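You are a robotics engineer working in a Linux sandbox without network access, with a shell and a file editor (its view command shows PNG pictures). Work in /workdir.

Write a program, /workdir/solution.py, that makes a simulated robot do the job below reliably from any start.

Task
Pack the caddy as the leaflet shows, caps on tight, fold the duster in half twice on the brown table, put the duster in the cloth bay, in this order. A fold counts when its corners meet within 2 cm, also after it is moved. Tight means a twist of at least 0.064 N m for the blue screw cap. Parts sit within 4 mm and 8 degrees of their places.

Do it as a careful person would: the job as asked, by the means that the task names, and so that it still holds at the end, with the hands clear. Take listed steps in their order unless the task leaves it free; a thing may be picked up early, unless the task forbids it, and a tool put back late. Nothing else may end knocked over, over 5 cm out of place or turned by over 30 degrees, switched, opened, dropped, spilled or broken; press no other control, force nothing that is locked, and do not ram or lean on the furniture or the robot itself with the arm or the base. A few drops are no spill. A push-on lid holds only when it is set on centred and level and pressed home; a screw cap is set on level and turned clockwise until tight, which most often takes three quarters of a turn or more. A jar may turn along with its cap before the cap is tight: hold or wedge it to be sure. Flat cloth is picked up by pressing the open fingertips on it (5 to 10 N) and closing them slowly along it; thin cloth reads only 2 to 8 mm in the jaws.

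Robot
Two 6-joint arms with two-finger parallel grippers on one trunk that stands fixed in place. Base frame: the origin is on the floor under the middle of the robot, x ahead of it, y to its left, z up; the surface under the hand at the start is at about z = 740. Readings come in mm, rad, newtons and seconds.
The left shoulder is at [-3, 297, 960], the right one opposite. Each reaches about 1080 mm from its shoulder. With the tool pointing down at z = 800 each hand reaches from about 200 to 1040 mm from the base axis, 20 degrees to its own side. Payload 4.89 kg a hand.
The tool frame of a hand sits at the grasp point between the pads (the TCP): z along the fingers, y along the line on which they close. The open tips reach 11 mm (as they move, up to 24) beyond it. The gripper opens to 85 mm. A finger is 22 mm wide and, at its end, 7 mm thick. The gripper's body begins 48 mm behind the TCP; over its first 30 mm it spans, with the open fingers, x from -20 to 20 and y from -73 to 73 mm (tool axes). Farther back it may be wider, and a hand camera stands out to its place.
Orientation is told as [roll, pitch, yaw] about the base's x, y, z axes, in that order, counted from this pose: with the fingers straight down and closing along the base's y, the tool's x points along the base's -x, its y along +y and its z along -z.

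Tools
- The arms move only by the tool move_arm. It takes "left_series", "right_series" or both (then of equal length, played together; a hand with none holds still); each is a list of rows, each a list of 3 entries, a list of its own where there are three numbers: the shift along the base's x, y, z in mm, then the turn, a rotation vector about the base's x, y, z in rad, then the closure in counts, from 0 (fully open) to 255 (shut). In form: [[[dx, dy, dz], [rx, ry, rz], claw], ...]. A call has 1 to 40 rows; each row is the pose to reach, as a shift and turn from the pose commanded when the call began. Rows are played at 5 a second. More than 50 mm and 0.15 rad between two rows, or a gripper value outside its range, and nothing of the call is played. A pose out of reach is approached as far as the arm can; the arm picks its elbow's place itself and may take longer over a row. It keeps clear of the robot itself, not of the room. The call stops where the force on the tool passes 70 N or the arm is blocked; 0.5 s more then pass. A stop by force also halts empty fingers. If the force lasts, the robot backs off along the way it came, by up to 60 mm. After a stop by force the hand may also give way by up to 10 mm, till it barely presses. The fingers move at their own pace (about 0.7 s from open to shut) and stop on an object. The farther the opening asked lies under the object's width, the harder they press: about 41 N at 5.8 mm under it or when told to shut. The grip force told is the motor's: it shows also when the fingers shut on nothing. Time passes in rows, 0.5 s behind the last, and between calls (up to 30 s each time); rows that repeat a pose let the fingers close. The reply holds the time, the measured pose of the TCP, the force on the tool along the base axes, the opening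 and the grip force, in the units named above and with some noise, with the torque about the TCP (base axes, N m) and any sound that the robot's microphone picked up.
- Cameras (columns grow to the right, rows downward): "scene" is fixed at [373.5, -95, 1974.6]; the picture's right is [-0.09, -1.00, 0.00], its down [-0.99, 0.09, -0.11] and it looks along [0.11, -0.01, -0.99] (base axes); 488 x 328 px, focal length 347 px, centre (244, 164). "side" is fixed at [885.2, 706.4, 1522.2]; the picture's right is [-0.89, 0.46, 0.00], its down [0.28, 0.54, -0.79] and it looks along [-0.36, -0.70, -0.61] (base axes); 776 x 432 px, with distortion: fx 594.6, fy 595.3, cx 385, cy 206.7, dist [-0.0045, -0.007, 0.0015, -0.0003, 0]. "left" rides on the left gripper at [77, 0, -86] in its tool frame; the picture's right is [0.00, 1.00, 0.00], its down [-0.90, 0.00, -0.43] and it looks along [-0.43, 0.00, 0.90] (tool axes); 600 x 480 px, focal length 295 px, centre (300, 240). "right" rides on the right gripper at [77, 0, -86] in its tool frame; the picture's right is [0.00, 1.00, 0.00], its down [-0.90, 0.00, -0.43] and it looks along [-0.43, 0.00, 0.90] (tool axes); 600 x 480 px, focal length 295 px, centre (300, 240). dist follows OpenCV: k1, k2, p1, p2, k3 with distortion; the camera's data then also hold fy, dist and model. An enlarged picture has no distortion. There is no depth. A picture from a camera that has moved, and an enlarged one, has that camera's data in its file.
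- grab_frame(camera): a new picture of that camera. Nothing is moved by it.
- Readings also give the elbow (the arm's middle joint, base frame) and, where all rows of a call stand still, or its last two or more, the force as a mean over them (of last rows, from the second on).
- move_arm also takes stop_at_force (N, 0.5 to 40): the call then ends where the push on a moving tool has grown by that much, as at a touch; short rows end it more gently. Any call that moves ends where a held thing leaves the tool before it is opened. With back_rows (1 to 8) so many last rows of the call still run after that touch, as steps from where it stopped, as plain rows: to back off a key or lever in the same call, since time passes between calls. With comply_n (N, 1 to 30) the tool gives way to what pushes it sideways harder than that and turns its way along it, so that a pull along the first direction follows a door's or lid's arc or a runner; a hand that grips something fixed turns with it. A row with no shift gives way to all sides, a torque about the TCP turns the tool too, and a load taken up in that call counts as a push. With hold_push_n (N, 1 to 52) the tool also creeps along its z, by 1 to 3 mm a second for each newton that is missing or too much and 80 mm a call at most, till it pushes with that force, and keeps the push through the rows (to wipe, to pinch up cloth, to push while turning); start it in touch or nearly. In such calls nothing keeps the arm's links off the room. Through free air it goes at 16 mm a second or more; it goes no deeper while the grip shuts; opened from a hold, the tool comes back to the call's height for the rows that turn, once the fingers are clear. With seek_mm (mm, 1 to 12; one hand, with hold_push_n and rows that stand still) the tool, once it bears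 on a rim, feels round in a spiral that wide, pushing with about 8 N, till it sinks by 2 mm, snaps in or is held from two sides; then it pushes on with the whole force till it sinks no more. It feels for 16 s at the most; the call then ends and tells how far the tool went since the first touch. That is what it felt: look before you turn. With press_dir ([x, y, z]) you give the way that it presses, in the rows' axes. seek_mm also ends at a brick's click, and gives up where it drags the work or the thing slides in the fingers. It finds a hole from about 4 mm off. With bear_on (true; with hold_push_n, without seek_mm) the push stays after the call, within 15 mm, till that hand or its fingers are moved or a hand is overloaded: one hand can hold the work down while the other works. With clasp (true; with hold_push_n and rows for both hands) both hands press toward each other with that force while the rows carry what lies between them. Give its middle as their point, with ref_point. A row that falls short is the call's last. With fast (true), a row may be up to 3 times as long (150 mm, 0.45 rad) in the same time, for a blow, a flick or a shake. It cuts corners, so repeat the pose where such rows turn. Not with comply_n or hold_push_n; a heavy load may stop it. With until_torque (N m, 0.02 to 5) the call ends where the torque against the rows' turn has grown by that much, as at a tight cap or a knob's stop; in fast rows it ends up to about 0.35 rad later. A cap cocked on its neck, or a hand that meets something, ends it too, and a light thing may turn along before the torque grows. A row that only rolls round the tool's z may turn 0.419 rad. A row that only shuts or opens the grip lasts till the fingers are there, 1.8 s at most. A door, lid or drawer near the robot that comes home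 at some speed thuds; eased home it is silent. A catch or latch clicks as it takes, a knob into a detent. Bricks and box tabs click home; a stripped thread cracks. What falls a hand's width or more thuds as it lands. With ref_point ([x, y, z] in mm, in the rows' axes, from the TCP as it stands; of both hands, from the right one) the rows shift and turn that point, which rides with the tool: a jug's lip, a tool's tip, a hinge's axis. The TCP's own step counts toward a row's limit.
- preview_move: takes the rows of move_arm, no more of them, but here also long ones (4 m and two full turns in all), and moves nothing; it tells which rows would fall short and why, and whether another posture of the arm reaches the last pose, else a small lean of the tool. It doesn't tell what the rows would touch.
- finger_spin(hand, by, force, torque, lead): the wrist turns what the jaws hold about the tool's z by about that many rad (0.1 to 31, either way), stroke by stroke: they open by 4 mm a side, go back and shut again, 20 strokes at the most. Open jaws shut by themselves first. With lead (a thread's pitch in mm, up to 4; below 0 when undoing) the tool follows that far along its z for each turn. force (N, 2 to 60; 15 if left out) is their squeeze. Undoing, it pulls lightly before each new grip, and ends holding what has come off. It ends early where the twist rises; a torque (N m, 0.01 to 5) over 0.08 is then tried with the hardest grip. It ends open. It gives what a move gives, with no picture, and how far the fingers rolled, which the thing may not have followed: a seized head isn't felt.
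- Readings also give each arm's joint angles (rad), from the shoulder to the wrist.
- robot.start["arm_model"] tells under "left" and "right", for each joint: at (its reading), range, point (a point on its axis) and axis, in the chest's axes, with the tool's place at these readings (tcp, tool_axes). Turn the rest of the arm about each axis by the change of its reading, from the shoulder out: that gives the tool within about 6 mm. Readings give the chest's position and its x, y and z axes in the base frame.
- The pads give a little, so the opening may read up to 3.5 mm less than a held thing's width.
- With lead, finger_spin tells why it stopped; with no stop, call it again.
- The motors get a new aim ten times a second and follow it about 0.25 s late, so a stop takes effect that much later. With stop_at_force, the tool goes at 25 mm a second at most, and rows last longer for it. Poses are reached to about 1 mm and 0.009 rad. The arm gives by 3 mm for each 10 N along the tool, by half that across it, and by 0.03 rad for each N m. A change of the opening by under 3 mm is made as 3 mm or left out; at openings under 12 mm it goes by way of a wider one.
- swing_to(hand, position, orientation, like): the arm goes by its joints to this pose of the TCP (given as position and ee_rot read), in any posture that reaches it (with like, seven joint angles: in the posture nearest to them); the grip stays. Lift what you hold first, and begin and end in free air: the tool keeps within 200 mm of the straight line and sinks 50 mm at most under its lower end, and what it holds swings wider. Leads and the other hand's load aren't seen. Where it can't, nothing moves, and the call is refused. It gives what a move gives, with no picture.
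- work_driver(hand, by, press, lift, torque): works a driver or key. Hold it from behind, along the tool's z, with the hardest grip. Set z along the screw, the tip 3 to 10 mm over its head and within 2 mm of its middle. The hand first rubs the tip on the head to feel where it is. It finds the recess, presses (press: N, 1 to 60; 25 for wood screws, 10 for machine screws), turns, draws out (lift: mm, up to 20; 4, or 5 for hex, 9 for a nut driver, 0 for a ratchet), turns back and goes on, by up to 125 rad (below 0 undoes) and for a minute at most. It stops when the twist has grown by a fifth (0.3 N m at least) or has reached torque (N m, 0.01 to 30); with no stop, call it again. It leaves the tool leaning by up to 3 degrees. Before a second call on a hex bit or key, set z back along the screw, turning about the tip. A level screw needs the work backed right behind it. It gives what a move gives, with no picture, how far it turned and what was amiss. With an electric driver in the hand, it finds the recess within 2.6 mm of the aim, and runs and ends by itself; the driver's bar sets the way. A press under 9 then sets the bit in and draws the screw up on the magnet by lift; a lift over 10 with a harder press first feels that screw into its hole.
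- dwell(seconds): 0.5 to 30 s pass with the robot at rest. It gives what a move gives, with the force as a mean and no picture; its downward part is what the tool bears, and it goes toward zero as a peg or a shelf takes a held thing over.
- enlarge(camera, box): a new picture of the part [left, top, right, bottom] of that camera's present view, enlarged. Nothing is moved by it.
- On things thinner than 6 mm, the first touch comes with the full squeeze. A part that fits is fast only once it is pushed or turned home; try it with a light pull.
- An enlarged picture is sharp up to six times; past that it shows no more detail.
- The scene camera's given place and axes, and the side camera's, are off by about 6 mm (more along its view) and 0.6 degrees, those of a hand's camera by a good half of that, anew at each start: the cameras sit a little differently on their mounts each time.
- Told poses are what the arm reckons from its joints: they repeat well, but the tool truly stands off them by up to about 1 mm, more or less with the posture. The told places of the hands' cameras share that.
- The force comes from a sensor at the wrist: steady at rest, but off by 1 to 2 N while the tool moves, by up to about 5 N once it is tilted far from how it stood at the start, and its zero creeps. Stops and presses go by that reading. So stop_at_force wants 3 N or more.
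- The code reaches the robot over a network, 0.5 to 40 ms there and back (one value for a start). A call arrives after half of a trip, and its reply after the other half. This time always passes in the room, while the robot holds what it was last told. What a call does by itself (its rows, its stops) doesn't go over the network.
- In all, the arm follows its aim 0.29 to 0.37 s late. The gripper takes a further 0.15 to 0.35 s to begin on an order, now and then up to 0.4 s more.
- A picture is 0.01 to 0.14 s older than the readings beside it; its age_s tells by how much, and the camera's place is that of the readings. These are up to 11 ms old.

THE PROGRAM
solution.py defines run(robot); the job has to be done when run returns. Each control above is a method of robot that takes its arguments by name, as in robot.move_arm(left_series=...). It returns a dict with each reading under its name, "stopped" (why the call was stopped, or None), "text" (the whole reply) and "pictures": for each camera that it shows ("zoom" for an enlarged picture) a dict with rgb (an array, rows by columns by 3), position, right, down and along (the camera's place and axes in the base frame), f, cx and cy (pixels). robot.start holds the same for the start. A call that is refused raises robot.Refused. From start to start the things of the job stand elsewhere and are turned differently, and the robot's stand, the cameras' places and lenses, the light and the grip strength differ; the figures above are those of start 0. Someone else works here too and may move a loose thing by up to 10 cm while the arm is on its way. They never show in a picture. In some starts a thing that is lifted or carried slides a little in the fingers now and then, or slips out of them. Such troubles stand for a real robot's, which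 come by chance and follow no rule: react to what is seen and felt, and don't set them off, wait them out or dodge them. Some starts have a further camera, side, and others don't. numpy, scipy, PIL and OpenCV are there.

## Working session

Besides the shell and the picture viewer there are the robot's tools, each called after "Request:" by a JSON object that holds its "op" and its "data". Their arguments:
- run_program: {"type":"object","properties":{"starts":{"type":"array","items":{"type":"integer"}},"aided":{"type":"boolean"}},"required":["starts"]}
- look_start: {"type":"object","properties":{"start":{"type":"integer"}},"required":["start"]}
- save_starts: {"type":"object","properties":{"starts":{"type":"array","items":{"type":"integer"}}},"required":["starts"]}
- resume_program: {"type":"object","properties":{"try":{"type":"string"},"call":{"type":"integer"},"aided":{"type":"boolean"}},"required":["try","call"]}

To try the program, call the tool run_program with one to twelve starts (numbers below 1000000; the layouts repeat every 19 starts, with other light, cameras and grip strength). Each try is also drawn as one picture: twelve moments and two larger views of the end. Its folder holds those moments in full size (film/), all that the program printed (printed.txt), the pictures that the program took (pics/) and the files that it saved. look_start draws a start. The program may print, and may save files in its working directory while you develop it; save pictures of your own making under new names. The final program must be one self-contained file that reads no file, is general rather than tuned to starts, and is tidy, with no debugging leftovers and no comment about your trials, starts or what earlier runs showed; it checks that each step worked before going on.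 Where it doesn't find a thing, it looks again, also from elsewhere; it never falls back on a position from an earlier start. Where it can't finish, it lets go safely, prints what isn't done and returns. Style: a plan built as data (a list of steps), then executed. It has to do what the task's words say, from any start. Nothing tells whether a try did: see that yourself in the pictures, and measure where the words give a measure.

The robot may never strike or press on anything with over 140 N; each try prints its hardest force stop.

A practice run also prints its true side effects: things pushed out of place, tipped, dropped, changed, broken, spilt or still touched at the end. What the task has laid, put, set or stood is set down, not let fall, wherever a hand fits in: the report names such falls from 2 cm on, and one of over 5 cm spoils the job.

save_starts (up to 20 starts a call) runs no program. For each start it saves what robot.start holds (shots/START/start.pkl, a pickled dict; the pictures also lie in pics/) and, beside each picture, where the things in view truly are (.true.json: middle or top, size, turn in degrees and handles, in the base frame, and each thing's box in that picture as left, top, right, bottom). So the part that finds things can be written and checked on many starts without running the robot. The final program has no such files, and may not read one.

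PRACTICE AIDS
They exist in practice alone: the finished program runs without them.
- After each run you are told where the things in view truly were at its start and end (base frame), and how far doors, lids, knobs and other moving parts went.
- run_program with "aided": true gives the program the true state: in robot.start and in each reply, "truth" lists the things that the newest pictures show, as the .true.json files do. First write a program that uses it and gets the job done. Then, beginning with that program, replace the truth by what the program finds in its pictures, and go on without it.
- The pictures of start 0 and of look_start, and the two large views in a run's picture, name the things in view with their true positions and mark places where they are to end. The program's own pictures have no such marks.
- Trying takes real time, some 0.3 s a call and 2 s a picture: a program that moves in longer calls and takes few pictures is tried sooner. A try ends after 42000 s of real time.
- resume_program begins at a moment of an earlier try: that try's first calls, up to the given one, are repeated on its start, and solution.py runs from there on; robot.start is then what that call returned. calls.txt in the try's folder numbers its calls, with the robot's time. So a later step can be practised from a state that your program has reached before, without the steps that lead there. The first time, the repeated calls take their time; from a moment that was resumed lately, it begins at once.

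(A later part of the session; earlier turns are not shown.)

```bash
cd /workdir; cat src/50_station.py
```

```text
# ------------------------------------------------------------------------- what is where, and room

WALL_GAP = 8.0          # between the table's right edge and the wall
LEAFLET_SLOPE = 0.35    # the leaflet stands behind the caddy and leans back by this much
LEAFLET_HEIGHT = 270.0
REST_HEIGHT = 19.0      # axis of a brush on the brush rest
REST_MIDDLE = 55.0      # from a brush's end to the middle between the rest's two cradles
ARM_RADIUS = 50.0
ROOMY = 10.0            # clearance beyond this is worth nothing more
#                    point looked at (caddy frame), distance, yaw, lean
CALIBRATION_VIEWS = [((0, -60, 24), 290, 0, 0), ((0, -60, 24), 240, -150, 10), ((0, -100, 24), 230, -90, -25),
                     ((0, -60, 24), 220, 0, -20), ((0, -100, 24), 230, 90, 30), ((-60, 100, 24), 350, 0, 0)]
SURVEY_VIEWS = [((-150, -70, 0), 380, 0, 5), ((-150, 190, 0), 380, 0, 5), ((-150, -60, 0), 360, -90, -10),
                ((-40, -60, 0), 400, 0, 10), ((-100, 330, 0), 420, 0, 0), ((-200, 60, 0), 330, 60, 15)]
CADDY_VIEWS = [((0, -20, 24), 400, 0, 10), ((0, 40, 24), 400, 60, 15)]


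class Station:
    """Both hands, and what is known of the table and the things on it."""

    def __init__(self, robot):
        self.robot = robot
        self.left, self.right = Hand(robot, "left"), Hand(robot, "right")
        self.parts = make_parts()
        self.caddy = None
        self.table = None               # a frame on the table, where the caddy first stood
        self.wall = -CADDY.HALF_Y - 60  # the wall's y in that frame, until it is measured
        self.front, self.far_end = -CADDY.HALF_X - 230, 600.0  # the table's front and left edges, likewise
        self.back = CADDY.HALF_X + 4    # the leaflet's foot is at least this far back

    @property
    def table_z(self):
        return self.table.p[2]

    def things(self, but=()):
        return [(p.shape, p.pose) for name, p in self.parts.items() if p.pose is not None and name not in but]

    def screens(self, pose, *but):
        """The things that may hide something at a pose."""
        return [(s, p) for s, p in self.things(but) + [(CADDY, self.caddy)] if norm((p.p - pose.p)[:2]) < 260]

    def on_table(self, points, margin):
        u, v, _ = np.moveaxis(self.table.into(points), -1, 0)
        return (u > self.front + margin) & (v > self.wall + WALL_GAP + margin) & (v < self.far_end - margin)

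    def room_distance(self, points):
        """Distance of points from the wall and from the space that the leaflet may take."""
        u, v, h = np.moveaxis(self.table.into(points), -1, 0)
        face = (self.back + LEAFLET_SLOPE * np.minimum(h, LEAFLET_HEIGHT) - u) * 0.94
        return np.minimum(v - self.wall, np.maximum(face, np.maximum(h - LEAFLET_HEIGHT, v - 350)))

    def distance(self, points, but=()):
        nearest = np.minimum(self.room_distance(points), CADDY.distance(self.caddy.into(points)))
        for shape, pose in self.things(but):
            nearest = np.minimum(nearest, shape.distance(pose.into(points)))
        return nearest

    def clearance(self, hand, poses, opening, but=(), load=None):
        """Free room round the hand, its arm and its load (points in the tool frame) at each pose."""
        p, R = np.array([x.p for x in poses]), np.array([x.R for x in poses])

        def placed(points):
            return p[:, None] + np.einsum("nij,kj->nki", R, points)

        fingers = finger_points(opening) if load is None else np.vstack([finger_points(opening), load])
        balls = gripper_balls(opening)
        centres = placed(balls[:, :3])
        body = np.minimum(self.distance(centres, but), centres[..., 2] - self.table_z) - balls[:, 3]
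        arm, _, easy = hand.posture(p, R)
        arm = np.minimum(self.distance(arm, but), arm[..., 2] - self.table_z - 80) - ARM_RADIUS
        tips = self.distance(placed(fingers), but) + 2
        return np.where(easy, np.minimum(np.minimum(tips.min(axis=1), body.min(axis=1)), arm.min(axis=1)), -99.0)

    def route(self, hand, goal, opening, but=(), load=None, least_rise=0.0):
        """Corners of a way to goal: up, across at the least height that is free, and down."""
        start, away = hand.pose, self.table.R[:, 1]
        ends = min(self.clearance(hand, [start, goal], opening, but, load).min(), 14.0)
        low, high = sorted((start.p[2], goal.p[2]))
        levels = [(high + least_rise + rise, rise) for rise in (0, 25, 50, 80, 120, 160)]
        levels += [(z, 400 + high - z) for z in np.arange(high - 50, max(low + least_rise, self.table_z + 170), -50)]
        best, best_room = None, -np.inf
        for (z, _), aside in sorted(itertools.product(levels, (0, 50, 110, 180)), key=lambda way: way[0][1] + way[1]):
            up, over = (x.raised(z - x.p[2]) for x in (start, goal))
            corners = [up, up.shifted(away * aside), over.shifted(away * aside), over, goal]
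            across = [x for a, b in zip(corners[:3], corners[1:4]) for x in hand.path(a, b, 20.0)]
            room = self.clearance(hand, across, opening, but, load)
            from_end = np.min([[norm(x.p - e.p) + 150 * norm(rotvec(x.R @ e.R.T)) for x in across] for e in (up, over)], axis=0)
            room = (room - np.minimum(14.0, ends - 1 + from_end / 10)).min()
            if room > best_room:
                best, best_room = corners, room
            if room >= 0:
                break
        if best_room < -9:
            raise Failed("no free way for the hand")
        return [b for a, b in zip([start] + best, best) if norm(a.p - b.p) + 100 * norm(a.R - b.R) > 0.5] or [goal]

    def travel(self, goal, opening=None, hand=None, rest=2):
        """Take an empty hand to a pose."""
        hand = hand or self.right
        stopped = hand.go(*self.route(hand, goal, max(hand.opening, opening or 0)), opening=opening, rest=rest, step=45)
        if stopped:
            raise Failed(f"the {hand.name} hand did not get there: {stopped}")

    def viewpoint(self, target, distance, yaw, lean):
        """A pose of the right hand, clear of the room, whose camera has the target above the fingers."""
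        R = self.table.R @ tool_axes(yaw, lean)
        eye = target - distance * R @ CAMERA_ON_HAND.R @ unit([0, -0.17, 1])
        pose = Pose(eye - R @ CAMERA_ON_HAND.p, R)
        pose = pose.raised(max(0.0, self.table_z + 175 - pose.p[2]))
        shifts = sorted(itertools.product((0, -40, -80, -130, 50), range(0, 150, 20), (0, 30, 60)), key=norm)
        poses = [pose.shifted(self.table.R @ s) for s in shifts]
        room = self.clearance(self.right, poses, 85.0)
        return poses[int(np.argmax(np.minimum(room, 15)))]

    def look_from(self, target, distance, yaw, lean):
        self.travel(self.viewpoint(self.table.out(target), distance, yaw, lean), opening=85)
        return self.right.look()

    # ---- the caddy and the table

    def spot_caddy(self, pictures):
        """The caddy's rough pose from the first picture that shows all of it."""
        for picture in pictures:
            view = View(picture)
            count, labels, stats, _ = cv2.connectedComponentsWithStats(view.mask("teal").astype(np.uint8))
            for label in 1 + np.argsort(-stats[1:, cv2.CC_STAT_AREA])[:3]:
                mask = cv2.morphologyEx((labels == label).astype(np.uint8), cv2.MORPH_OPEN, np.ones((3, 3), np.uint8))
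                pixels = np.argwhere(mask)[:, ::-1] + 0.5
                if len(pixels) < 200:
                    continue
                middle, size, angle = cv2.minAreaRect(view.on_level(pixels, TABLE_Z + 20)[:, :2].astype(np.float32))
                if abs(max(size) - 2 * CADDY.HALF_Y - 8) < 30 and abs(min(size) - 2 * CADDY.HALF_X - 8) < 35:
                    yaw = (angle + (90 if size[0] > size[1] else 0) + 90) % 180 - 90
                    return Pose(np.array([*middle, TABLE_Z]), turn(EZ * math.radians(yaw)))
        return None

    def park_left(self):
        hand = self.left
        high = max(hand.pose.p[2], TABLE_Z + 330)
        hand.go(hand.pose.raised(high - hand.pose.p[2]), Pose(np.array([420.0, 380.0, high]), DOWN), opening=85, step=45)

    def find_caddy(self):
        pictures = self.robot.start["pictures"]
        self.caddy = self.spot_caddy([pictures[c] for c in ("scene", "right", "side", "left") if c in pictures])
        self.park_left()
        for x, y in ((400, -380), (520, -300), (420, -150)):
            if self.caddy is None:
                self.right.go(Pose(np.array([x, y, TABLE_Z + 380]), DOWN), rest=2)
                self.caddy = self.spot_caddy([self.robot.grab_frame(camera=c)["pictures"][c] for c in ("right", "scene")])
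        if self.caddy is None:
            raise Failed("the caddy was not found")
        self.table = self.caddy

    def calibrate_camera(self):
        """Measure the caddy's pose and the right camera's true mount, from several sides and one touch."""
        hand, sightings, span = self.right, [], 28
        deck = [(x, y, CADDY.DECK_Z) for x in (-CADDY.HALF_X, CADDY.HALF_X) for y in (-CADDY.HALF_Y, CADDY.DIVIDE_Y)]
        for target, *where in CALIBRATION_VIEWS:
            self.travel(self.viewpoint(self.caddy.out(target), *where), opening=85, rest=4)
            view = hand.look_at(self.caddy.out(deck), span)
            middle = self.caddy.out(np.mean(deck, axis=0))
            pose, _ = fit([view], CADDY, self.caddy, [slide(EX, span), slide(EY, span), tip(EZ, span / 7)], pivot=middle)
            pose, quality = fit([view], CADDY, pose, [slide(EX, 3), slide(EY, 3), slide(EZ, 6), tip(EZ, 0, 2),
                                                     tip(EX, 0, 1), tip(EY, 0, 1)], pivot=middle)
            if quality > 0.45:
                sightings.append((view, *edge_matches(view, CADDY, pose)))
                hand.mount, self.caddy, _ = calibrate(sightings, self.caddy)
                self.table, span = self.caddy, 14
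        if len(sightings) < 3:
            raise Failed("the caddy could not be measured")
        spot = self.caddy @ Pose(CADDY.BARE_DECK + EZ * (finger_reach(0) + 7), DOWN)
        self.travel(spot.raised(40), opening=0, rest=0)
        hand.go(spot, step=20)
        touched = hand.creep(-14 * EZ, 1.0, 3.5)
        deck_z = hand.pose.p[2] - finger_reach(0) if touched else None
        hand.go(spot.raised(60))
        hand.mount, self.caddy, misfit = calibrate(sightings, self.caddy, deck_z)
        self.table = self.caddy
        if misfit > 1.0:
            raise Failed("the views of the caddy disagree")

    def follow_caddy(self, pose):
        """Take a new pose of the caddy, and of what stands in it."""
        for part in self.parts.values():
            if part.packed:
                part.pose = pose @ self.caddy.inverse() @ part.pose
        self.caddy = pose

    def caddy_in_place(self, view, others):
        """Whether the caddy's floor shows in a picture where it should."""
        points = self.caddy.out(CADDY.TOP)
        seen = view.sees(points, others)
        return seen.sum() < 10 or view.shows("teal", points[seen]).mean() > 0.8

    def find_caddy_again(self):
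        """Measure the caddy anew from above, after it has been moved."""
        for where in CADDY_VIEWS:
            self.travel(self.viewpoint(self.table.out(where[0]), *where[1:]))
            view, best = self.right.look(), (self.caddy, 0.0)
            shifts = np.array([(x, y, 0.0) for x in range(-130, 131, 6) for y in range(-130, 131, 6)])
            for angle in (0, -8, 8, -16, 16):
                start = Pose(self.caddy.p, turn(EZ * math.radians(angle)) @ self.caddy.R)
                cover = view.shows("teal", start.out(CADDY.TOP) + shifts[:, None]).mean(axis=1)
                freedoms = [slide(EX, 14), slide(EY, 14), tip(EZ, 5)]
                best = max(best, fit([view], CADDY, start.shifted(shifts[np.argmax(cover)]), freedoms), key=lambda f: f[1])
            if best[1] > 0.45:
                return self.follow_caddy(best[0])
        raise Failed("the caddy was not found")

    def measure_table(self, views):
        """Find the table's front edge and its right edge, behind which the wall stands."""
        def edge(us, vs, axis, values):
            points = self.table.out(np.stack(np.broadcast_arrays(us[:, None], vs, 0.0), axis=-1))
            seen = [view.sees(points) for view in views]
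            brown = sum((s & view.shows("brown", points)).sum(axis=axis) for s, view in zip(seen, views))
            on_table = np.flatnonzero(brown > 0.25 * sum(s.sum(axis=axis) for s in seen) + 2)
            return values[on_table[-1]] if len(on_table) else values[0]

        us, vs = np.arange(-CADDY.HALF_X - 30, -420, -1.0), np.arange(-CADDY.HALF_Y - 30, -380, -1.0)
        self.front = edge(us, np.arange(-200.0, 300, 10), 1, us)
        self.far_end = edge(np.arange(self.front + 20, 0, 8), np.arange(300.0, 800, 2), 0, np.arange(300.0, 800, 2))
        self.wall = edge(np.arange(self.front + 20, 100, 8), vs, 0, vs) - WALL_GAP

    # ---- the parts

    def postures(self, part, standing):
        """The ways a part can rest: (axes, offset of its foot from the spot on the floor under its middle)."""
        if standing:
            return [(np.eye(3), np.zeros(3))]
        shape = part.shape
        heights = [shape.radius] if part.stands else [REST_HEIGHT, part.width / 2 + 1]
        return [(frame_along(heading(a)), EZ * h - heading(a) * shape.height / 2) for a in range(0, 360, 10) for h in heights]

    def refine(self, name, views, pose, span):
        """Fit a resting part near a pose. Gives the pose and a score from its edges and colours."""
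        shape, others = self.parts[name].shape, self.screens(pose, name)
        freedoms = [slide(EX, span), slide(EY, span)] + ([] if pose.axis[2] > 0.7 else [tip(EZ, min(span, 6))])
        pose, quality = fit(views, shape, pose, freedoms, others, pivot=pose.out(EZ * shape.height / 2))
        colour, shown = colour_match(views, shape, pose.p[None], pose.R, others)
        return pose, float(quality * colour[0] * min(1.0, shown[0] / 0.5))

    def search(self, name, views, standing):
        """Look for a part all over the table. Gives its pose or None."""
        part = self.parts[name]
        shape, others = part.shape, self.things([name])
        for view in views if "slate" in shape.colours else ():  # wall, floor and gripper are as dark as the part
            points = view.on_level(view.pixels(), self.table_z)
            view.mask("slate")[~(self.on_table(points, 5) & view.sees(points))] = False
        spots = np.stack(np.broadcast_arrays(np.arange(self.front + 8, CADDY.HALF_X + 10, 4)[:, None],
                                             np.arange(self.wall + 22, self.far_end, 4), 0.0), axis=-1).reshape(-1, 3)
        spots = self.table.out(spots)
        spots[:, 2] += CADDY.floor(self.caddy.into(spots))
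        postures = self.postures(part, standing)
        middles = spots + postures[0][1] + postures[0][0][:, 2] * shape.height / 2
        likely = np.any([view.sees(middles) & view.shows(c, middles) for view in views for c in set(shape.skin[3])], axis=0)
        for other, pose in others:
            likely &= other.distance(pose.into(middles)) > 0.6 * float(shape.radius_at(shape.height / 2))
        spots = spots[likely]
        if not len(spots):
            return None
        scores = np.array([colour_match(views, shape, spots + offset, R)[0] for R, offset in postures])
        heights = np.array([offset[2] for _, offset in postures])
        best, best_score = None, 0.3
        for _ in range(8):
            i, j = np.unravel_index(np.argmax(scores), scores.shape)
            if scores[i, j] < max(0.4, best_score):
                break
            scores[np.ix_(heights == heights[i], np.linalg.norm(spots - spots[j], axis=1) < 10)] = 0
            pose, score = self.refine(name, views, Pose(spots[j] + postures[i][1], postures[i][0]), 7)
            if score > best_score:
                best, best_score = pose, score
        return best

    def survey(self):
        """Find the caddy, the wall and all the parts."""
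        self.find_caddy()
        self.calibrate_camera()
        views = [self.look_from(*where) for where in SURVEY_VIEWS[:3]]
        self.measure_table(views)
        for name, part in self.parts.items():
            part.pose = self.search(name, views, part.stands)
        for name, part in self.parts.items():
            if part.pose is None:
                self.find_again(name)

    def find_again(self, name):
        """Look for a part from one place after another, also for one that has fallen over."""
        part = self.parts[name]
        part.pose, views = None, []
        for where in SURVEY_VIEWS:
            views = views[-2:] + [self.look_from(*where)]
            for standing in (part.stands, not part.stands):
                if part.pose is None and len(views) > 1:
                    part.pose = self.search(name, views, standing)
            if part.pose is not None:
                return
        raise Failed(f"the {name} was not found")

    def gone(self, view):
        """The loose parts that should show in a picture where they were, and don't."""
        names = []
        for name, part in self.parts.items():
            if part.pose is not None and not part.packed:
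                colour, shown = colour_match([view], part.shape, part.pose.p[None], part.pose.R, self.things([name]))
                if shown[0] > 0.6 and colour[0] < 0.35:
                    names.append(name)
        return names
```

```bash
cd /workdir; cat src/60_packing.py
```

```text
# ------------------------------------------------------------------------------------- packing

class Lost(Failed):
    """The part is no longer in the jaws."""


LEANS = (0, 10, -10, 20, -20, 29, -29, 37, -37, 45, -45)  # of the tool from a part's axis, in degrees
CROSS_LEANS = tuple(side * (90 + lean) for side in (1, -1) for lean in (0, 15, -15, 30, -30, 45))
MOST_LEAN = 50.0      # of the tool from the vertical
BITES = (18.0, 9.0)   # from the fingertips to where the pads bear
PAD_HALF_WIDTH = 11.0
RELEASE_GAP = 7.0     # the jaws open this much wider than the part to let go
TIGHT = 0.064         # N m at which the screw cap counts as tight
TRIES = 4


def spins(pose):
    """A round part's pose, turned about its own axis in all the ways that keep its y level."""
    return [Pose(pose.p, pose.R @ turn(EZ * math.radians(a))) for a in range(0, 360, 10 if pose.axis[2] > 0.7 else 180)]


def snap_heard(reply):
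    return any(line.startswith("heard") and "snap" in line for line in reply["text"].splitlines())


def lean_of(tool):
    return degrees_between(tool.axis, -EZ)


class Packer(Station):
    """Takes the parts with the right hand and puts them where they belong."""

    def __init__(self, robot):
        super().__init__(robot)
        self.held = None     # name of the part in the jaws
        self.hold = None     # its pose in the tool frame
        self.as_seen = None  # its pose in the tool frame as fitted to a picture; squeezing changes its looks
        self.origin = None   # where it was taken from

    # ---- choosing a grip

    def grip(self, part, lean, at, bite, poses):
        """The tool's pose in the part's frame, and how long a line the pads touch.

        The pads bear on the part at height `at`, at most `bite` from their tips: less, where the
        fingers would touch the floor with the part at one of the poses.
        """
        sine, cosine = abs(math.sin(math.radians(lean))), math.cos(math.radians(lean))
        for pose in poses:
            if pose.axis[2] > 0.7:
                bite = min(bite, (at - part.toe - PAD_HALF_WIDTH * sine) / max(cosine, 0.01))
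            else:
                local = self.caddy.into(pose.out(EZ * at))
                depth = min(13.0, local[2] - CADDY.floor(local) - 1.8)
                bite = min(bite, (depth - PAD_HALF_WIDTH * abs(cosine)) / max(sine, 0.01))
        along = np.arange(-30.0, 30.0)
        touch = ((np.abs(along * sine) < PAD_HALF_WIDTH) & (bite + along * cosine > 0)
                 & (part.shape.radius_at(at + along) > part.width / 2 - 1))
        R = tool_axes(0, lean)
        return Pose(EZ * at - R[:, 2] * (finger_reach(part.width) - bite), R), float(touch.sum())

    def room_above(self, tools, opening, but):
        """The least clearance on the way straight down to each tool pose."""
        rises = (0, 20, 45, 80)
        room = self.clearance(self.right, [tool.raised(r) for tool in tools for r in rises], opening, but)
        return np.where([lean_of(tool) < MOST_LEAN for tool in tools], room.reshape(-1, len(rises)).min(axis=1), -99.0)

    def placement(self, name, hold, goal, near=None):
        """The best tool pose that brings a part, held so, to its goal, and the clearance there."""
        tools = [pose @ hold.inverse() for pose in spins(goal)]
        room = self.room_above(tools, self.parts[name].width + RELEASE_GAP, [name])
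        roll = self.right.posture(np.array([t.p for t in tools]), np.array([t.R for t in tools]))[1]
        away = [norm(rotvec(t.R @ near.R.T)) if near else 0.0 for t in tools]
        i = np.argmax(np.minimum(room, ROOMY) + 0.02 * np.minimum(room, 40) - 0.6 * np.array(away) - 0.4 * np.abs(roll))
        return tools[i], room[i]

    def choose_grip(self, name, start, goal, leans, least_room=0.0):
        """How to take a part from start so that it can be put at goal: (score, its pose, grip, opening), or None."""
        part, options = self.parts[name], []
        at = part.grip_at if max(start.axis[2], goal.axis[2]) > 0.7 else min(part.shape.height / 2, REST_MIDDLE)
        balls = gripper_balls(part.width)
        for lean, bite in itertools.product(leans, BITES):
            grip, touch = self.grip(part, lean, at, bite, (start, goal))
            poses = [pose for pose in spins(start) if lean_of(pose @ grip) < MOST_LEAN]
            if not poses or touch < 7 or (part.shape.distance(grip.out(balls[:, :3])) - balls[:, 3]).min() < 2.5:
                continue
            target, room_there = self.placement(name, grip.inverse(), goal)
            away = np.array([norm(rotvec((pose @ grip).R @ target.R.T)) for pose in poses])
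            for gap in (20, 13, 8) if room_there > least_room else ():
                opening = min(85.0, part.width + gap)
                room = np.minimum(self.room_above([pose @ grip for pose in poses], opening, [name]), room_there)
                score = (np.minimum(room, ROOMY) + 0.02 * np.minimum(room, 40) + 0.2 * gap + 0.15 * min(touch, 25)
                         - 0.04 * (lean_of(target) + lean_of(poses[0] @ grip)) - 0.4 * away + (lean <= 0))
                options += [(score[i], poses[i], grip, opening) for i in np.flatnonzero(room > least_room)]
        return max(options, key=lambda option: option[0], default=None)

    def stopovers(self, name):
        """Free places in the empty cloth bay for a part, standing if it stands now and lying if it lies."""
        part, bay = self.parts[name], self.caddy @ Pose(CADDY.BAY)
        if part.pose.axis[2] > 0.7:
            poses = [bay @ Pose(np.array([x, y, 0.0])) for y in (55, 0) for x in (-45, 15)]
        else:
            back, up = part.shape.height / 2 + 12, EZ * part.width / 2
            poses = [bay @ Pose(up - back * heading(a), frame_along(heading(a))) for a in (-135, 180, 135, 90, -90, -45)]
        return [pose for pose in poses if all(shape.distance(at.into(pose.out(part.shape.rings))).min() > 25
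                                              for shape, at in self.things([name]))]

    # ---- taking and carrying

    def notice_moves(self):
        """Look whether the loose parts are still in their places; find those that are not. Tells whether any moved."""
        view = self.right.look()
        caddy_moved = not self.caddy_in_place(view, self.things())
        names = self.gone(view)
        if caddy_moved:
            self.find_caddy_again()
        for name in names:
            self.parts[name].pose = None
        for name in names:
            self.find_again(name)
        return caddy_moved or bool(names)

    def take(self, name, goal, leans):
        """Grip a part so that it can be put at goal. Tells whether there was such a grip."""
        hand, part = self.right, self.parts[name]
        for _ in range(TRIES):
            if part.pose is None:
                self.find_again(name)
            choice = self.choose_grip(name, part.pose, goal, leans)
            if choice is None:
                return False
            _, part.pose, grip, opening = choice
            tool = part.pose @ grip
            rise = part.pose.out(part.shape.rings)[:, 2].max() + 18 - tool.out(finger_points(opening))[:, 2].min()
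            self.travel(tool.raised(rise), opening, rest=3)
            if self.notice_moves():
                continue
            pose, score = self.refine(name, [hand.look_at(part.pose.out(part.shape.rings), 14)], part.pose, 12)
            shift, part.pose = norm(pose.p - part.pose.p), pose if score > 0.2 else None
            if part.pose is None or shift > 6:
                continue
            tool = pose @ grip
            hand.go(tool.raised(rise - 8), step=12)
            if hand.creep(tool.p - hand.pose.p, 5.0, 5) or hand.go(tool, rest=1):
                hand.go(tool.raised(rise))
                continue
            hand.set_opening(part.width - part.squeeze, 5)
            if not -part.give < hand.opening - part.width < 2.5:
                hand.set_opening(opening)
                hand.go(tool.raised(rise))
                continue
            self.held, self.origin, part.pose = name, pose, None
            self.note_hold(hand.pose.inverse() @ pose)
            return True
        part.pose = None
        raise Failed(f"the {name} could not be gripped")

    def note_hold(self, hold):
        """Keep how the part sits in the jaws, which have drawn it to their middle, and how it looks there."""
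        axis = unit(hold.axis * (1, 0, 1))
        self.hold = Pose(hold.p * (1, 0, 1), swing(hold.axis, axis) @ hold.R)
        self.as_seen = self.fit_held(self.look_at_held(), self.hold, 2)[0]
        self.hold = self.hold.shifted(EY * np.clip(self.as_seen.p[1], -1, 1))

    def look_at_held(self, *more):
        points = (self.right.pose @ self.hold).out(self.parts[self.held].shape.rings)
        return self.right.look_at(np.vstack([points, *more]), 10)

    def fit_held(self, view, hold, span):
        """The held part's pose in the tool frame as a picture shows it, and the quality of the fit."""
        tool, part = self.right.pose, self.parts[self.held]
        pose, across = tool @ hold, tool.R[:, 1]
        doubt = max(span / 3, 0.1)
        freedoms = [slide(pose.axis, span, 2 * doubt), slide(np.cross(across, pose.axis), span / 2, doubt),
                    tip(across, span, doubt), slide(across, 0, 0.5)]
        pose, quality = fit([view], part.shape, pose, freedoms, self.screens(pose), pose.out(EZ * part.grip_at))
        return tool.inverse() @ pose, quality

    def check_hold(self, stopped=None):
        hand, part = self.right, self.parts[self.held]
        if hand.opening < part.width - part.squeeze + 0.8:
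            raise Lost(f"the {self.held} slipped out of the jaws")
        if stopped:
            raise Failed(f"the hand was stopped with the {self.held}: {stopped}")

    def carry(self, goal):
        """Bring the held part to a pose."""
        hand, part = self.right, self.parts[self.held]
        tool, room = self.placement(self.held, self.hold, goal, near=hand.pose)
        if room < -3:
            raise Failed(f"there is no room for the hand with the {self.held}")
        load = self.hold.out(part.shape.rings)
        lowest = (hand.pose.out(load)[:, 2].min(), tool.out(load)[:, 2].min())
        corners = self.route(hand, tool, hand.opening, load=load, least_rise=max(0.0, self.table_z + 45 - max(lowest)))
        self.check_hold(hand.go(*corners, rest=3))

    def move_held(self, pose, **options):
        """Take the held part straight to a pose near by, whatever its spin there."""
        now = self.right.pose @ self.hold
        goal = Pose(pose.p, swing(now.axis, pose.axis) @ now.R)
        self.check_hold(self.right.go(goal @ self.hold.inverse(), **options))

    def look_again_at_hold(self, view):
        """Follow the part if it has slid in the fingers, that is, if another pose fits clearly better."""
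        unmoved = self.fit_held(view, self.as_seen, 0)[1]
        seen, quality = max((self.fit_held(view, self.as_seen, span) for span in (4, 12)), key=lambda f: f[1])
        if quality > max(0.4, unmoved + 0.18):
            self.hold, self.as_seen = seen @ self.as_seen.inverse() @ self.hold, seen

    def above(self, goal):
        """How far the held part's foot is above a goal."""
        return float((self.right.pose @ self.hold).p[2] - goal.p[2])

    def let_go(self, pose):
        """Open the jaws, with the part resting at pose, and rise clear of it."""
        hand, part = self.right, self.parts[self.held]
        part.pose, self.held = pose, None
        hand.ease()
        hand.set_opening(part.width + RELEASE_GAP, 5)
        top = pose.out(part.shape.rings)[:, 2].max()
        hand.go(hand.pose.raised(top + 18 - hand.pose.out(finger_points(hand.opening))[:, 2].min()), rest=2, step=25)

    def set_down(self, goal):
        """Put the held part down on whatever is under it."""
        self.carry(goal.raised(20))
        self.look_again_at_hold(self.look_at_held())
        self.move_held(goal.raised(12), step=10)
        self.right.creep(-18 * EZ, 1.5, 3)
        self.let_go(goal)

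    def move_to_stopover(self, name, suits):
        """Put a part down at a stopover that suits the next grip."""
        leans = LEANS if self.parts[name].pose.axis[2] > 0.7 else CROSS_LEANS
        for stopover in self.stopovers(name):
            if suits(stopover) and self.take(name, stopover, leans):
                return self.set_down(stopover)
        raise Failed(f"the hand cannot get at the {name}")

    def take_for(self, name, goal, leans=LEANS):
        """Grip a part for a goal, by way of a stopover if the hand cannot get at it as it is."""
        if not self.take(name, goal, leans):
            self.move_to_stopover(name, lambda pose: self.choose_grip(name, pose, goal, leans, 2.0))
            if not self.take(name, goal, leans):
                raise Failed(f"the hand cannot get at the {name}")

    # ---- the steps

    def seat_pose(self, seat):
        x, y, _, _, floor = CADDY.SEATS[seat]
        return self.caddy @ Pose(np.array([x, y, floor]))

    def make_room(self, seats):
        """Take caps out of corners that the hand could not get into once the containers stand in their seats."""
        caps = [name for name in self.parts if "cap" in name and not self.parts[name].packed]
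        loose = {name: self.parts[name].pose for name in seats}
        for name, seat in seats.items():
            self.parts[name].pose = self.seat_pose(seat)
        shut_in = [name for name in caps if not self.choose_grip(name, self.parts[name].pose, self.stopovers(name)[0], LEANS, 5.0)]
        for name, pose in loose.items():
            self.parts[name].pose = pose
        for name in shut_in:
            self.move_to_stopover(name, lambda pose: True)

    def take_aim(self, target):
        """Measure the held part and the caddy near a target in one picture. Gives the picture."""
        view = self.look_at_held(circle(target, 45, 8)[0])
        self.look_again_at_hold(view)
        others = self.things() + [(self.parts[self.held].shape, self.right.pose @ self.hold)]
        pose, quality = fit([view], CADDY, self.caddy, [slide(EX, 5), slide(EY, 5), tip(EZ, 0, 0.1)], others, target)
        if quality > 0.5:
            self.follow_caddy(pose)
        elif not self.caddy_in_place(self.right.look(), others):
            raise Failed("the caddy has been moved")
        return view

    def lower_onto(self, goal):
        """Bring the held part over a goal and lower it until it touches."""
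        self.move_held(goal.raised(self.above(goal)), step=6, rest=1)
        self.right.creep(-EZ * (self.above(goal) + 6), 2.0, 4)
        self.check_hold()

    def seat(self, name, seat):
        """Stand a part in its pocket or socket."""
        hand, part = self.right, self.parts[name]
        depth = CADDY.SEATS[seat][3] - CADDY.SEATS[seat][4]
        if part.pose is not None and norm(part.pose.p - self.seat_pose(seat).p) < 3 and self.confirm(name):
            return
        self.take_for(name, self.seat_pose(seat))
        for attempt in range(TRIES):
            self.carry(self.seat_pose(seat).raised(depth + 16))
            self.take_aim(self.seat_pose(seat).p + EZ * depth)
            goal = self.seat_pose(seat)
            self.lower_onto(goal)
            if self.above(goal) > depth - 6:
                hand.push(10, seek_mm=4 + attempt)
            elif self.above(goal) > 2:
                hand.push(12)
            self.check_hold()
            if self.above(goal) < 11:  # short of the floor by a little only if it has slid in the fingers
                self.let_go(goal)
                if not self.confirm(name):
                    raise Failed(f"the {name} does not sit right")
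                return
            hand.ease()
            hand.go(hand.pose.raised(max(5.0, depth + 16 - self.above(goal))), step=12)
        raise Failed(f"the {name} does not go into its place")

    def confirm(self, name):
        """Check that a part sits where it was put: from where the hand is, and if need be from the side."""
        part = self.parts[name]
        freedoms = [slide(EX, 2, 1), slide(EY, 2, 1), slide(EZ, 8, 2)]
        for where in (None, (260, 0, -20), (260, 70, 25)):
            if where:
                self.travel(self.viewpoint(part.pose.out(EZ * part.shape.height / 2), *where))
            view = self.right.look_at(part.pose.out(part.shape.rings), 14)
            others = self.screens(part.pose, name)
            pose, quality = fit([view], part.shape, part.pose, freedoms, others)
            colour = colour_match([view], part.shape, pose.p[None], pose.R, others)[0][0]
            if quality > 0.35 and colour > 0.25 and norm(pose.p - part.pose.p) < 3.5:
                part.packed = True
                return True
        part.pose = None
        return False

    def bring_cap(self, name, onto, height, leans):
        """Set a cap on its container, centred and level. Gives the pose that it has when it is home."""
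        hand, body = self.right, self.parts[onto]
        self.take_for(name, body.pose.raised(height), leans)
        self.carry(body.pose.raised(body.shape.height + 14))
        view = self.take_aim(body.pose.out(EZ * height))
        others = self.screens(body.pose, onto) + [(self.parts[name].shape, hand.pose @ self.hold)]
        pose, quality = fit([view], body.shape, body.pose, [slide(EX, 2, 0.3), slide(EY, 2, 0.3)], others)
        goal = (pose if quality > 0.5 else body.pose).raised(height)
        self.lower_onto(goal)
        return goal

    def press_on(self, goal, top):
        """Press on a cap with the shut fingertips. Tells whether it is home then."""
        hand = self.right
        tips = hand.pose.out(finger_points(0))
        lowest = tips[tips[:, 2] < tips[:, 2].min() + 1.5].mean(axis=0)
        over = hand.pose.shifted(goal.out(EZ * top) - lowest)
        hand.go(over.raised(25), opening=0, rest=3, step=15)
        hand.creep(-30 * EZ, 2.0, 4)
        snapped = any(snap_heard(hand.push(force)) for force in (25, 38, 50))
        hand.ease()
        home = hand.pose.p[2] < over.p[2] + 1.8
        hand.go(over.raised(30), opening=60, rest=3)
        return snapped or home

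    def push_cap(self, name, onto, height):
        """Set a cap on and press it home."""
        hand = self.right
        goal = self.bring_cap(name, onto, height, LEANS)
        snapped = snap_heard(hand.reply) or any(snap_heard(hand.push(force)) for force in (10, 21))
        self.let_go(goal)
        if not (snapped or self.press_on(goal, self.parts[name].shape.height)) or not self.confirm(name):
            self.parts[name].pose = None
            raise Failed(f"the {name} is not home")

    def stroke(self, axis, way):
        """Poses that turn the hand about an upright axis (way -1: clockwise) as far as the wrist and the room allow."""
        hand = self.right
        poses = [hand.pose.turned(turn(EZ * way * 0.12 * i), axis) for i in range(1, 45)]
        free = self.clearance(hand, poses, self.parts[self.held].width + 9, [self.held, "dropper bottle"]) > 1
        return poses[:max(int(np.argmin(np.r_[free, False])) - 3, 0)]

    def regrip_cap(self, axis):
        """Let go of the screw cap, turn back, and grip it again."""
        hand, cap = self.right, self.parts[self.held]
        hand.ease()
        hand.set_opening(cap.width + 9)
        centred = hand.pose.shifted((axis - (hand.pose @ self.hold).p) * (1, 1, 0))
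        hand.go(centred)
        hand.follow(self.stroke(axis, 1))
        hand.set_opening(cap.width - cap.squeeze, 5)
        self.check_hold()

    def screw_cap(self, name, onto, height):
        """Screw a cap on, pressing down so that the bottle stays put, until the twist is well over TIGHT."""
        hand = self.right
        goal = self.bring_cap(name, onto, height, (0,))
        slack = hand.torque[2]
        for _ in range(7):
            if hand.follow(self.stroke(goal.p, -1), hold_push_n=18, until_torque=1.5 * TIGHT) or self.above(goal) < -1.5:
                if len(self.stroke(goal.p, -1)) < 2:
                    self.regrip_cap(goal.p)
                if self.above(goal) < 2.5 and self.tighten(goal.p, slack):
                    self.let_go(goal)
                    if self.confirm(name):
                        return
                    break
            self.regrip_cap(goal.p)
        raise Failed(f"the {name} did not get tight")

    def tighten(self, axis, slack):
        """Turn on in small steps, pressing harder each time. Tells whether the twist has got high enough."""
        hand = self.right
        for force in (15, 19, 22, 22):
            hand.push(force, 4)
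            hand.follow([hand.pose.turned(turn(-EZ * 0.02 * i), axis) for i in range(1, 6)], hold_push_n=force)
            if hand.torque[2] - slack > 1.5 * TIGHT:
                return True
        return False

    def recover(self):
        """After a step has gone wrong: put down what is still held, and get the hand out of the way."""
        hand = self.right
        hand.ease()
        if self.held:
            part, name = self.parts[self.held], self.held
            try:
                self.check_hold()
                hand.go(hand.pose.raised(25), step=12)
                self.set_down(self.origin)
            except Failed:
                self.held, self.parts[name].pose = None, None
                hand.set_opening(part.width + RELEASE_GAP)
        hand.go(hand.pose.raised(max(0.0, self.table_z + 190 - hand.pose.p[2])), step=20)
        if not self.caddy_in_place(self.look_from(*CADDY_VIEWS[0]), self.things()):
            self.find_caddy_again()
```

```bash
cd /workdir; cat src/70_duster.py src/90_plan.py; cat dev/full.py; cat dev/variant
```

```text
# -------------------------------------------------------------------------------------- duster

@dataclass
class Sheet:
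    """The duster as seen from above: its outline on the table, and its four outermost corners."""
    outline: np.ndarray
    near_left: np.ndarray
    near_right: np.ndarray
    far_right: np.ndarray
    far_left: np.ndarray

    @property
    def corners(self):
        return np.array([self.near_left, self.near_right, self.far_right, self.far_left])

    @property
    def middle(self):
        return self.corners.mean(axis=0)

    @property
    def ahead(self):
        return (self.far_left + self.far_right - self.near_left - self.near_right) / 2

    @property
    def leftward(self):
        return (self.far_left + self.near_left - self.far_right - self.near_right) / 2

    def edge(self, point, outward):
        """Where a finger's track through a point leaves the cloth."""
        offsets = self.outline - point
        on_track = np.abs(offsets @ np.cross(EZ, outward)) < PAD_HALF_WIDTH
        return point + outward * (offsets[on_track] @ outward).max()


def sheet_in(view, table, height):
    """The duster in a picture, or None unless all of it shows."""
    mask = cv2.morphologyEx(view.mask("yellow").astype(np.uint8), cv2.MORPH_OPEN, np.ones((2, 2), np.uint8))
    mask &= view.mask("yellow")
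    contours = cv2.findContours(cv2.morphologyEx(mask, cv2.MORPH_CLOSE, np.ones((5, 5), np.uint8)),
                                cv2.RETR_EXTERNAL, cv2.CHAIN_APPROX_NONE)[0]
    if not contours:
        return None
    outline = view.on_level(max(contours, key=cv2.contourArea)[:, 0] + 0.5, table.p[2] + height)
    middle, size, angle = cv2.minAreaRect(table.into(outline)[:, :2].astype(np.float32))
    if min(size) < 60 or not view.sees(outline + 4 * unit(outline - outline.mean(axis=0))).all():
        return None
    outline[:, 2] = table.p[2]
    yaw = (angle + 45) % 90 - 45
    return Sheet(outline, *(outline[np.argmax(outline @ table.R @ heading(yaw + a))] for a in (135, -135, -45, 45)))


def play_together(hands, series, **options):
    reply = hands[0].robot.move_arm(**{hand.name + "_series": rows for hand, rows in zip(hands, series)}, **options)
    for hand in hands:
        hand.read(reply)
    return reply["stopped"]


def together(hands, paths, **options):
    """Take one hand or both along paths of equal length. Gives the reason of a stop, or None."""
    for first in range(0, len(paths[0]), 40):
        stopped = play_together(hands, [hand.rows(path[first:first + 40]) for hand, path in zip(hands, paths)], **options)
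        if stopped:
            return stopped
    return None


def shift_together(hands, shift, step, rest=1):
    count = max(1, math.ceil(1.5 * norm(shift) / step))
    shares = np.r_[smooth(np.arange(1, count + 1) / count), np.ones(rest)]
    return together(hands, [[hand.pose.shifted(s * shift) for s in shares] for hand in hands])


def mirrored(point, origin, normal):
    return point - 2 * np.dot(point - origin, normal) * normal


def closing_along(direction, side):
    """Tool pointing down and closing along a level direction, with its camera to the left (side 1) or right of it."""
    x = side * np.cross(EZ, direction)
    return np.c_[x, np.cross(-EZ, x), -EZ]


@dataclass
class Fold:
    opening: float  # of the jaws as they are set on the cloth
    inset: float    # from a corner along the edge to the pinch
    short: tuple    # each pinch is laid down this far short of its place, as the hem springs out
    height: float   # of the fingertips as they let go, and the opening then
    sweep: float    # they then move on by this much, to turn the hem over


FIRST_FOLD = Fold(36, 62, (14, 20), 16, 45)
SECOND_FOLD = Fold(42, 80, (26,), 20, 52)
PRESS = 7.0
OVERHANG = 22.0  # the duster's near edge is slid this far over the table's, so that a finger gets under the folds
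HOOK = dict(depth=14.0, tilt=50, push=14.0, H=70.0, h=10.0, release=14, sweep=16)


class Folder(Packer):
    """Folds the duster and lays it in the cloth bay."""

    def __init__(self, robot):
        super().__init__(robot)
        self.duster_at = None  # where the duster's middle should be by now
        self.depth = None      # of the duster spread flat, from its near edge to its far edge
        self.crease = None     # a point of the first crease, and the way from it to the near edge

    def find_duster(self, distance, height=1.0):
        """Measure the duster from above, from farther off if need be."""
        target = self.table.out((-80, 440, 0)) if self.duster_at is None else self.duster_at
        for more, yaw, nearer in ((0, 0, 0), (50, 0, 50), (90, 0, 0), (50, 30, -60), (90, -40, 60)):
            try:
                self.travel(self.viewpoint(target - nearer * self.table.R[:, 0], distance + more, yaw, 8), opening=85, rest=3)
            except Failed:
                continue
            sheet = sheet_in(self.right.look(), self.table, height)
            if sheet is not None:
                self.duster_at = sheet.middle
                return sheet
        raise Failed("the duster was not found")

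    def touch_down(self, hands, points, tools, opening, force):
        """Set the fingertips on the cloth."""
        poses = [Pose(point + EZ * (finger_reach(opening) + 6), R) for point, R in zip(points, tools)]
        for hand, pose in reversed(list(zip(hands, poses))):
            self.travel(pose.raised(70), opening, hand, rest=0)
        shift_together(hands, -70 * EZ, 25, 2)
        for _ in range(3):
            together(hands, [[hand.pose] * 6 for hand in hands], hold_push_n=force)
            if min(hand.force[2] for hand in hands) > force - 2:
                break

    def feel_table_edge(self):
        hand = self.right
        outside = self.table @ Pose(np.array([self.front - PAD_HALF_WIDTH - 14, 420, finger_reach(0) - 12]), DOWN)
        self.travel(outside.raised(60), opening=0, rest=0)
        hand.go(outside, step=20, rest=1)
        if hand.creep(28 * self.table.R[:, 0], 1.2, 3.5):
            self.front = self.table.into(hand.pose.p)[0] + PAD_HALF_WIDTH
        hand.go(outside, outside.raised(60), step=20)

    def draw_to_edge(self):
        """Slide the duster square to the table, until its near edge stands out over the table's."""
        self.feel_table_edge()
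        sheet, hands, toward = self.find_duster(450), [self.left, self.right], -self.table.R[:, 0]
        self.depth, inset, deep = norm(sheet.ahead), 55.0, OVERHANG + 16
        ahead, left = unit(sheet.ahead), unit(sheet.leftward)
        starts = [sheet.near_left - inset * left + deep * ahead, sheet.near_right + inset * left + deep * ahead]
        first = self.table.out((self.front - OVERHANG + deep, self.far_end - inset - 6, 0))
        ends = [first, first - norm(starts[0] - starts[1]) * self.table.R[:, 1]]
        self.touch_down(hands, starts, [closing_along(toward, side) for side in (-1, 1)], 0, PRESS - 1)
        count = math.ceil(max(norm(b - a) for a, b in zip(starts, ends)) / 7)
        shares = np.r_[smooth(np.arange(1, count + 1) / count), 1]
        together(hands, [[hand.pose.shifted(s * (b - a)) for s in shares] for hand, a, b in zip(hands, starts, ends)],
                 hold_push_n=PRESS - 1)
        shift_together(hands, 90 * EZ, 25, 0)
        self.duster_at = np.mean(ends, axis=0) - toward * (self.depth / 2 - deep)
        self.park_left()

    def fold(self, hands, edges, sides, crease, way, how):
        """Pinch up the cloth at points of its edge, carry them over a crease, and stroke the hem flat."""
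        points = [edge + way * (how.opening / 2 - 3) for edge in edges]
        self.touch_down(hands, points, [closing_along(way, side) for side in sides], how.opening, PRESS)
        count = int(how.opening / 7) + 3
        claws = np.r_[np.linspace(hands[0].claw, 255, count + 1)[1:], 255, 255]
        rows = [[(way * min(i / (count - 1), 1) * (how.opening / 2 + 1)).tolist(), [0, 0, 0], int(claw)]
                for i, claw in enumerate(claws)]
        play_together(hands, [rows] * len(hands), hold_push_n=PRESS)
        paths = []
        for hand, short in zip(hands, how.short):
            hand.claw, start = 255, hand.pose
            goal = mirrored(start.p, crease, way) - way * short
            goal[2] = self.table_z + finger_reach(0) + how.height
            paths.append([Pose(start.p + (goal - start.p) * smooth(t) + EZ * 100 * math.sin(math.pi * t) ** 0.9, start.R)
                          for t in np.linspace(0, 1, 24)[1:]])
        together(hands, paths)
        for hand in hands:
            hand.claw = hand.counts(how.height)
        shift_together(hands, 0 * EZ, 1, 4)
        shift_together(hands, way * how.sweep, 8)
        shift_together(hands, 90 * EZ, 35, 0)

    def first_fold(self):
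        sheet = self.find_duster(450)
        across = unit(sheet.far_left - sheet.far_right)
        way, inset = np.cross(EZ, across), FIRST_FOLD.inset
        edges = [sheet.edge(point, -way) for point in (sheet.far_left - inset * across, sheet.far_right + inset * across)]
        self.crease = (sheet.far_left + sheet.far_right + way * self.depth) / 2, way
        self.fold([self.left, self.right], edges, (-1, 1), *self.crease, FIRST_FOLD)
        self.duster_at = self.crease[0] + way * self.depth / 4
        self.park_left()

    def second_fold(self):
        sheet = self.find_duster(380, 4)
        point, toward = self.crease
        way, point = np.cross(EZ, toward), point + toward * (self.depth / 2 - SECOND_FOLD.inset)
        left, right = sheet.edge(point, -way), sheet.edge(point, way)
        self.fold([self.right], [left], (-1,), (left + right) / 2, way, SECOND_FOLD)
        self.duster_at = (left + 3 * right) / 4

    def hook_poses(self, hem):
        """Tool axes, opening, and the way of the lower fingertip under the four corners, whose right edge is at hem."""
        options, depth = [], HOOK["depth"]
        for tilt, yaw, lean in itertools.product(range(30, HOOK["tilt"] + 1, 5), (-20, -10, 0, 10), (0, 10, 20, 30)):
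            R = self.table.R @ turn(EZ * math.radians(yaw)) @ turn(EY * math.radians(lean)) @ turn(EX * math.radians(tilt)) @ DOWN
            opening = min(85.0, (depth + 26) / R[2, 1])
            shape, balls = on_pad(np.zeros(3), self.table.R.T @ R, opening), gripper_balls(opening)
            points = np.vstack([np.c_[finger_points(opening), np.zeros(30 + 6)], balls])
            for out in range(10, 22):
                slab = box_distance(shape.out(points[:, :3]), (out, -999, -999), (999, 999, depth)) - points[:, 3]
                if slab.min() > 1.5:
                    under = hem + depth * math.tan(math.radians(tilt)) + 2
                    tips = self.table.out([(self.front - out, v, z) for v, z in (
                        (hem - 18, 50), (hem - 18, -depth), (under, -depth), (under + HOOK["push"], 1))])
                    options.append((tilt - 2 * out - 0.15 * lean - 0.1 * abs(yaw), R, opening, tips))
                    break
        for _, R, opening, tips in sorted(options, key=lambda option: -option[0]):
            poses = [on_pad(tip, R, opening) for tip in tips] + [on_pad(tips[-1], R, 4)]
            if self.right.posture(np.array([pose.p for pose in poses]), np.array([R] * len(poses)))[2].all():
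                return R, opening, tips
        raise Failed("the hand cannot get under the duster")

    def grip_corners(self):
        """Put one finger under the four corners where they stand out over the table's edge, and shut the other on them."""
        hand, outline = self.right, self.table.into(self.find_duster(300, 4).outline)
        hem = outline[outline[:, 0] < self.front + 5, 1].min()
        R, opening, tips = self.hook_poses(hem)
        poses = [on_pad(tip, R, opening) for tip in tips]
        self.travel(poses[0], opening, rest=0)
        hand.go(poses[1].raised(HOOK["depth"] + 8), step=20)
        hand.creep(poses[1].p - hand.pose.p, 4, 8)
        hand.go(*poses[1:3], step=8)
        hand.go(poses[3], step=6, rest=1)
        openings = np.r_[np.linspace(opening, 0, 9)[1:], 0, 0]
        hand.play([hand.rows([on_pad(tips[-1], R, max(w, 4))])[0][:2] + [hand.counts(w)] for w in openings])
        hand.claw = 255

    def draw_into_bay(self):
        """Tow the duster by its corners along the bay's diagonal, and let go of them in the far right corner."""
        hand, bay = self.right, self.caddy @ Pose(CADDY.BAY)
        start, end = hand.pose.out(EZ * finger_reach(0)), bay.out((54, -56, HOOK["h"]))
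        controls = np.array([start, start + self.table.R @ (10, -190, 0), end - bay.R @ (160, -160, 0), end])
        t = np.linspace(0, 1, 400)[:, None]
        curve = sum(math.comb(3, i) * t ** i * (1 - t) ** (3 - i) * point for i, point in enumerate(controls))
        along = np.r_[0, np.cumsum(np.linalg.norm(np.diff(curve, axis=0), axis=1))]
        curve[:, 2] = np.interp(along, (0, 70, along[-1] - 90, along[-1]), (start[2], *[self.table_z + HOOK["H"]] * 2, end[2]))
        ends = [bay.R @ tool_axes(yaw, -lean) for lean in range(0, 36, 5) for yaw in (90, 75, 60)]
        room = self.clearance(hand, [on_pad(end, R, 0) for R in ends], 0.0)
        last = ends[int(np.argmax(np.minimum(room, 8)))]
        poses = []
        for s in smooth(np.linspace(0, 1, 65)[1:]) * along[-1]:
            upright = turn(smooth(min(s / 100, 1)) * rotvec(self.table.R @ DOWN @ hand.pose.R.T)) @ hand.pose.R
            R = turn(smooth(np.clip((s - 40) / (0.6 * along[-1]), 0, 1)) * rotvec(last @ DOWN.T @ self.table.R.T)) @ upright
            poses.append(on_pad(curve[np.searchsorted(along, s - 1e-6)], R, 0))
        hand.follow(poses + poses[-1:])

    def release_corners(self):
        hand, bay = self.right, self.caddy @ Pose(CADDY.BAY)
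        hand.set_opening(HOOK["release"])
        hand.go(hand.pose.shifted(bay.R @ (HOOK["sweep"], 0, 3)), step=6)
        hand.go(hand.pose.raised(130))
        self.duster_at = bay.p


def on_pad(point, R, opening):
    """The tool's pose with the tip of the pad of its finger on the -y side at a point."""
    return Pose(point - R @ (0, -opening / 2, finger_reach(opening)), R)


# ---------------------------------------------------------------------------------------- plan

CONTAINERS = {"swab tube": "far right", "polish jar": "middle right", "dust blower": "middle left",
              "spray can": "near right", "dropper bottle": "near left"}

#       what is to be done, the method that does it, its arguments
PLAN = [
    ("find the things", "survey", ()),
    ("make room for the hand", "make_room", (CONTAINERS,)),
    *((f"stand the {name} in its pocket", "seat", (name, seat)) for name, seat in CONTAINERS.items()),
    ("press the green cap on the swab tube", "push_cap", ("green cap", "swab tube", 66.0)),
    ("press the red cap on the spray can", "push_cap", ("red cap", "spray can", 83.0)),
    ("screw the blue cap on the dropper bottle", "screw_cap", ("blue cap", "dropper bottle", 75.0)),
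    ("stand the black brush in the right socket", "seat", ("black brush", "right socket")),
    ("stand the blue brush in the left socket", "seat", ("blue brush", "left socket")),
    ("draw the duster to the table's edge", "draw_to_edge", ()),
    ("fold the duster in half", "first_fold", ()),
    ("fold the duster in half again", "second_fold", ()),
    ("grip", "grip_corners", ()),
    ("tow", "draw_into_bay", ()),
    ("release", "release_corners", ()),
]
import json,glob,traceback
def corners(): return np.array(TRUE['duster']['own_corners'])
def layout():
    for s in range(19):
        for f in glob.glob(f'/workdir/shots/{s}/pics/*.true.json'):
            d=json.load(open(f))
            for t in (d if isinstance(d,list) else d.get('things',d)):
                if t['name']=='duster' and np.abs(np.array(t['own_corners'])-corners()).max()<2.5: return s
def show(st,tag):
    if 'duster' not in TRUE: return log('##',tag)
    c=corners(); d=c[:,None]-c; D=TRUE['duster']
    log('##',tag,'3d %.0f'%np.linalg.norm(d,axis=-1).max(),'c1',st.table.into(c[1]).round().astype(int).tolist(),'rel',(c[[2,3,0]]-c[1]).round().astype(int).tolist(),'top',int(D['top_z']),'open',D['lies_open'],'w',st.right.opening)
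def peek(st,tag): st.right.look(); show(st,tag)
wrap_after(Folder,'find_duster',lambda s,r,*a: show(s,'seen'))
wrap_after(Folder,'feel_table_edge',lambda s,r,*a: log('front',s.front))
wrap_after(Folder,'hook_poses',lambda s,r,*a: log('hook',a[0],r[0][:,2],r[0][:,1],r[1],s.table.into(r[2][2])))
PEEK=[None,0]
def peeky(n):
    o=getattr(Hand,n)
    def g(h,*a,**k):
        top=PEEK[1]==0; PEEK[1]+=1
        try: r=o(h,*a,**k)
        finally: PEEK[1]-=1
        if PEEK[0] and top: peek(*PEEK[0])
        return r
    setattr(Hand,n,g)
for n in('go','play','follow','set_opening'): peeky(n)
wrap_after(Folder,'hook_poses',lambda s,r,*a: PEEK.__setitem__(0,(s,'hook')))
def quick(st):
    st.find_caddy(); st.calibrate_camera(); st.wall=-255; st.front=-310; st.far_end=622
    for n,p in st.parts.items():
        t=TRUE.get(TN[n])
        if t and p.stands: p.pose=Pose(np.r_[t['centre'][:2],740.])
def save2(st):
    save(st,'state_%03d'%NCALL[0]); pickle.dump(dict(duster_at=st.duster_at,depth=st.depth,crease=st.crease),open('duster_%03d.pkl'%NCALL[0],'wb'))
def variant(s):
    V=eval(open('/workdir/dev/variant').read()).get(s,{}); log('layout',s,V)
    for k,v in V.items():
        if k in HOOK: HOOK[k]=v
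        else: globals()[k]=v
def steps(st,plan):
    for what,m,a in plan:
        for k in range(3):
            try:
                log('=====',what); PEEK[0]=(st,m) if m in('draw_into_bay','release_corners') else None
                getattr(st,m)(*a); save2(st); break
            except (Failed,st.robot.Refused) as e:
                log('FAILED',e); print('FAILED',what,e); PEEK[0]=None
                try: st.recover()
                except Failed as e: log('RECOVER FAILED',e)
        if m=='survey': report(st)
    PEEK[0]=None; st.find_duster(300,8); log('## end',(st.caddy@Pose(CADDY.BAY)).into(TRUE['duster']['centre']))
def run(robot):
    st=Folder(Spy(robot)); variant(layout())
    try: steps(st,PLAN)
    finally: done(st)
{0:dict(OVERHANG=22),1:dict(OVERHANG=26,depth=20,H=100),2:dict(OVERHANG=22),3:dict(OVERHANG=18,H=55),4:dict(OVERHANG=26,depth=22,tilt=60),5:dict(OVERHANG=18,depth=18,H=100),
6:dict(OVERHANG=22,depth=22,push=8),7:dict(OVERHANG=18,H=100),8:dict(OVERHANG=22,depth=20,tilt=60,H=55),10:dict(OVERHANG=24),12:dict(OVERHANG=28,depth=26,tilt=60,H=100),16:dict(OVERHANG=20,push=20)}
```

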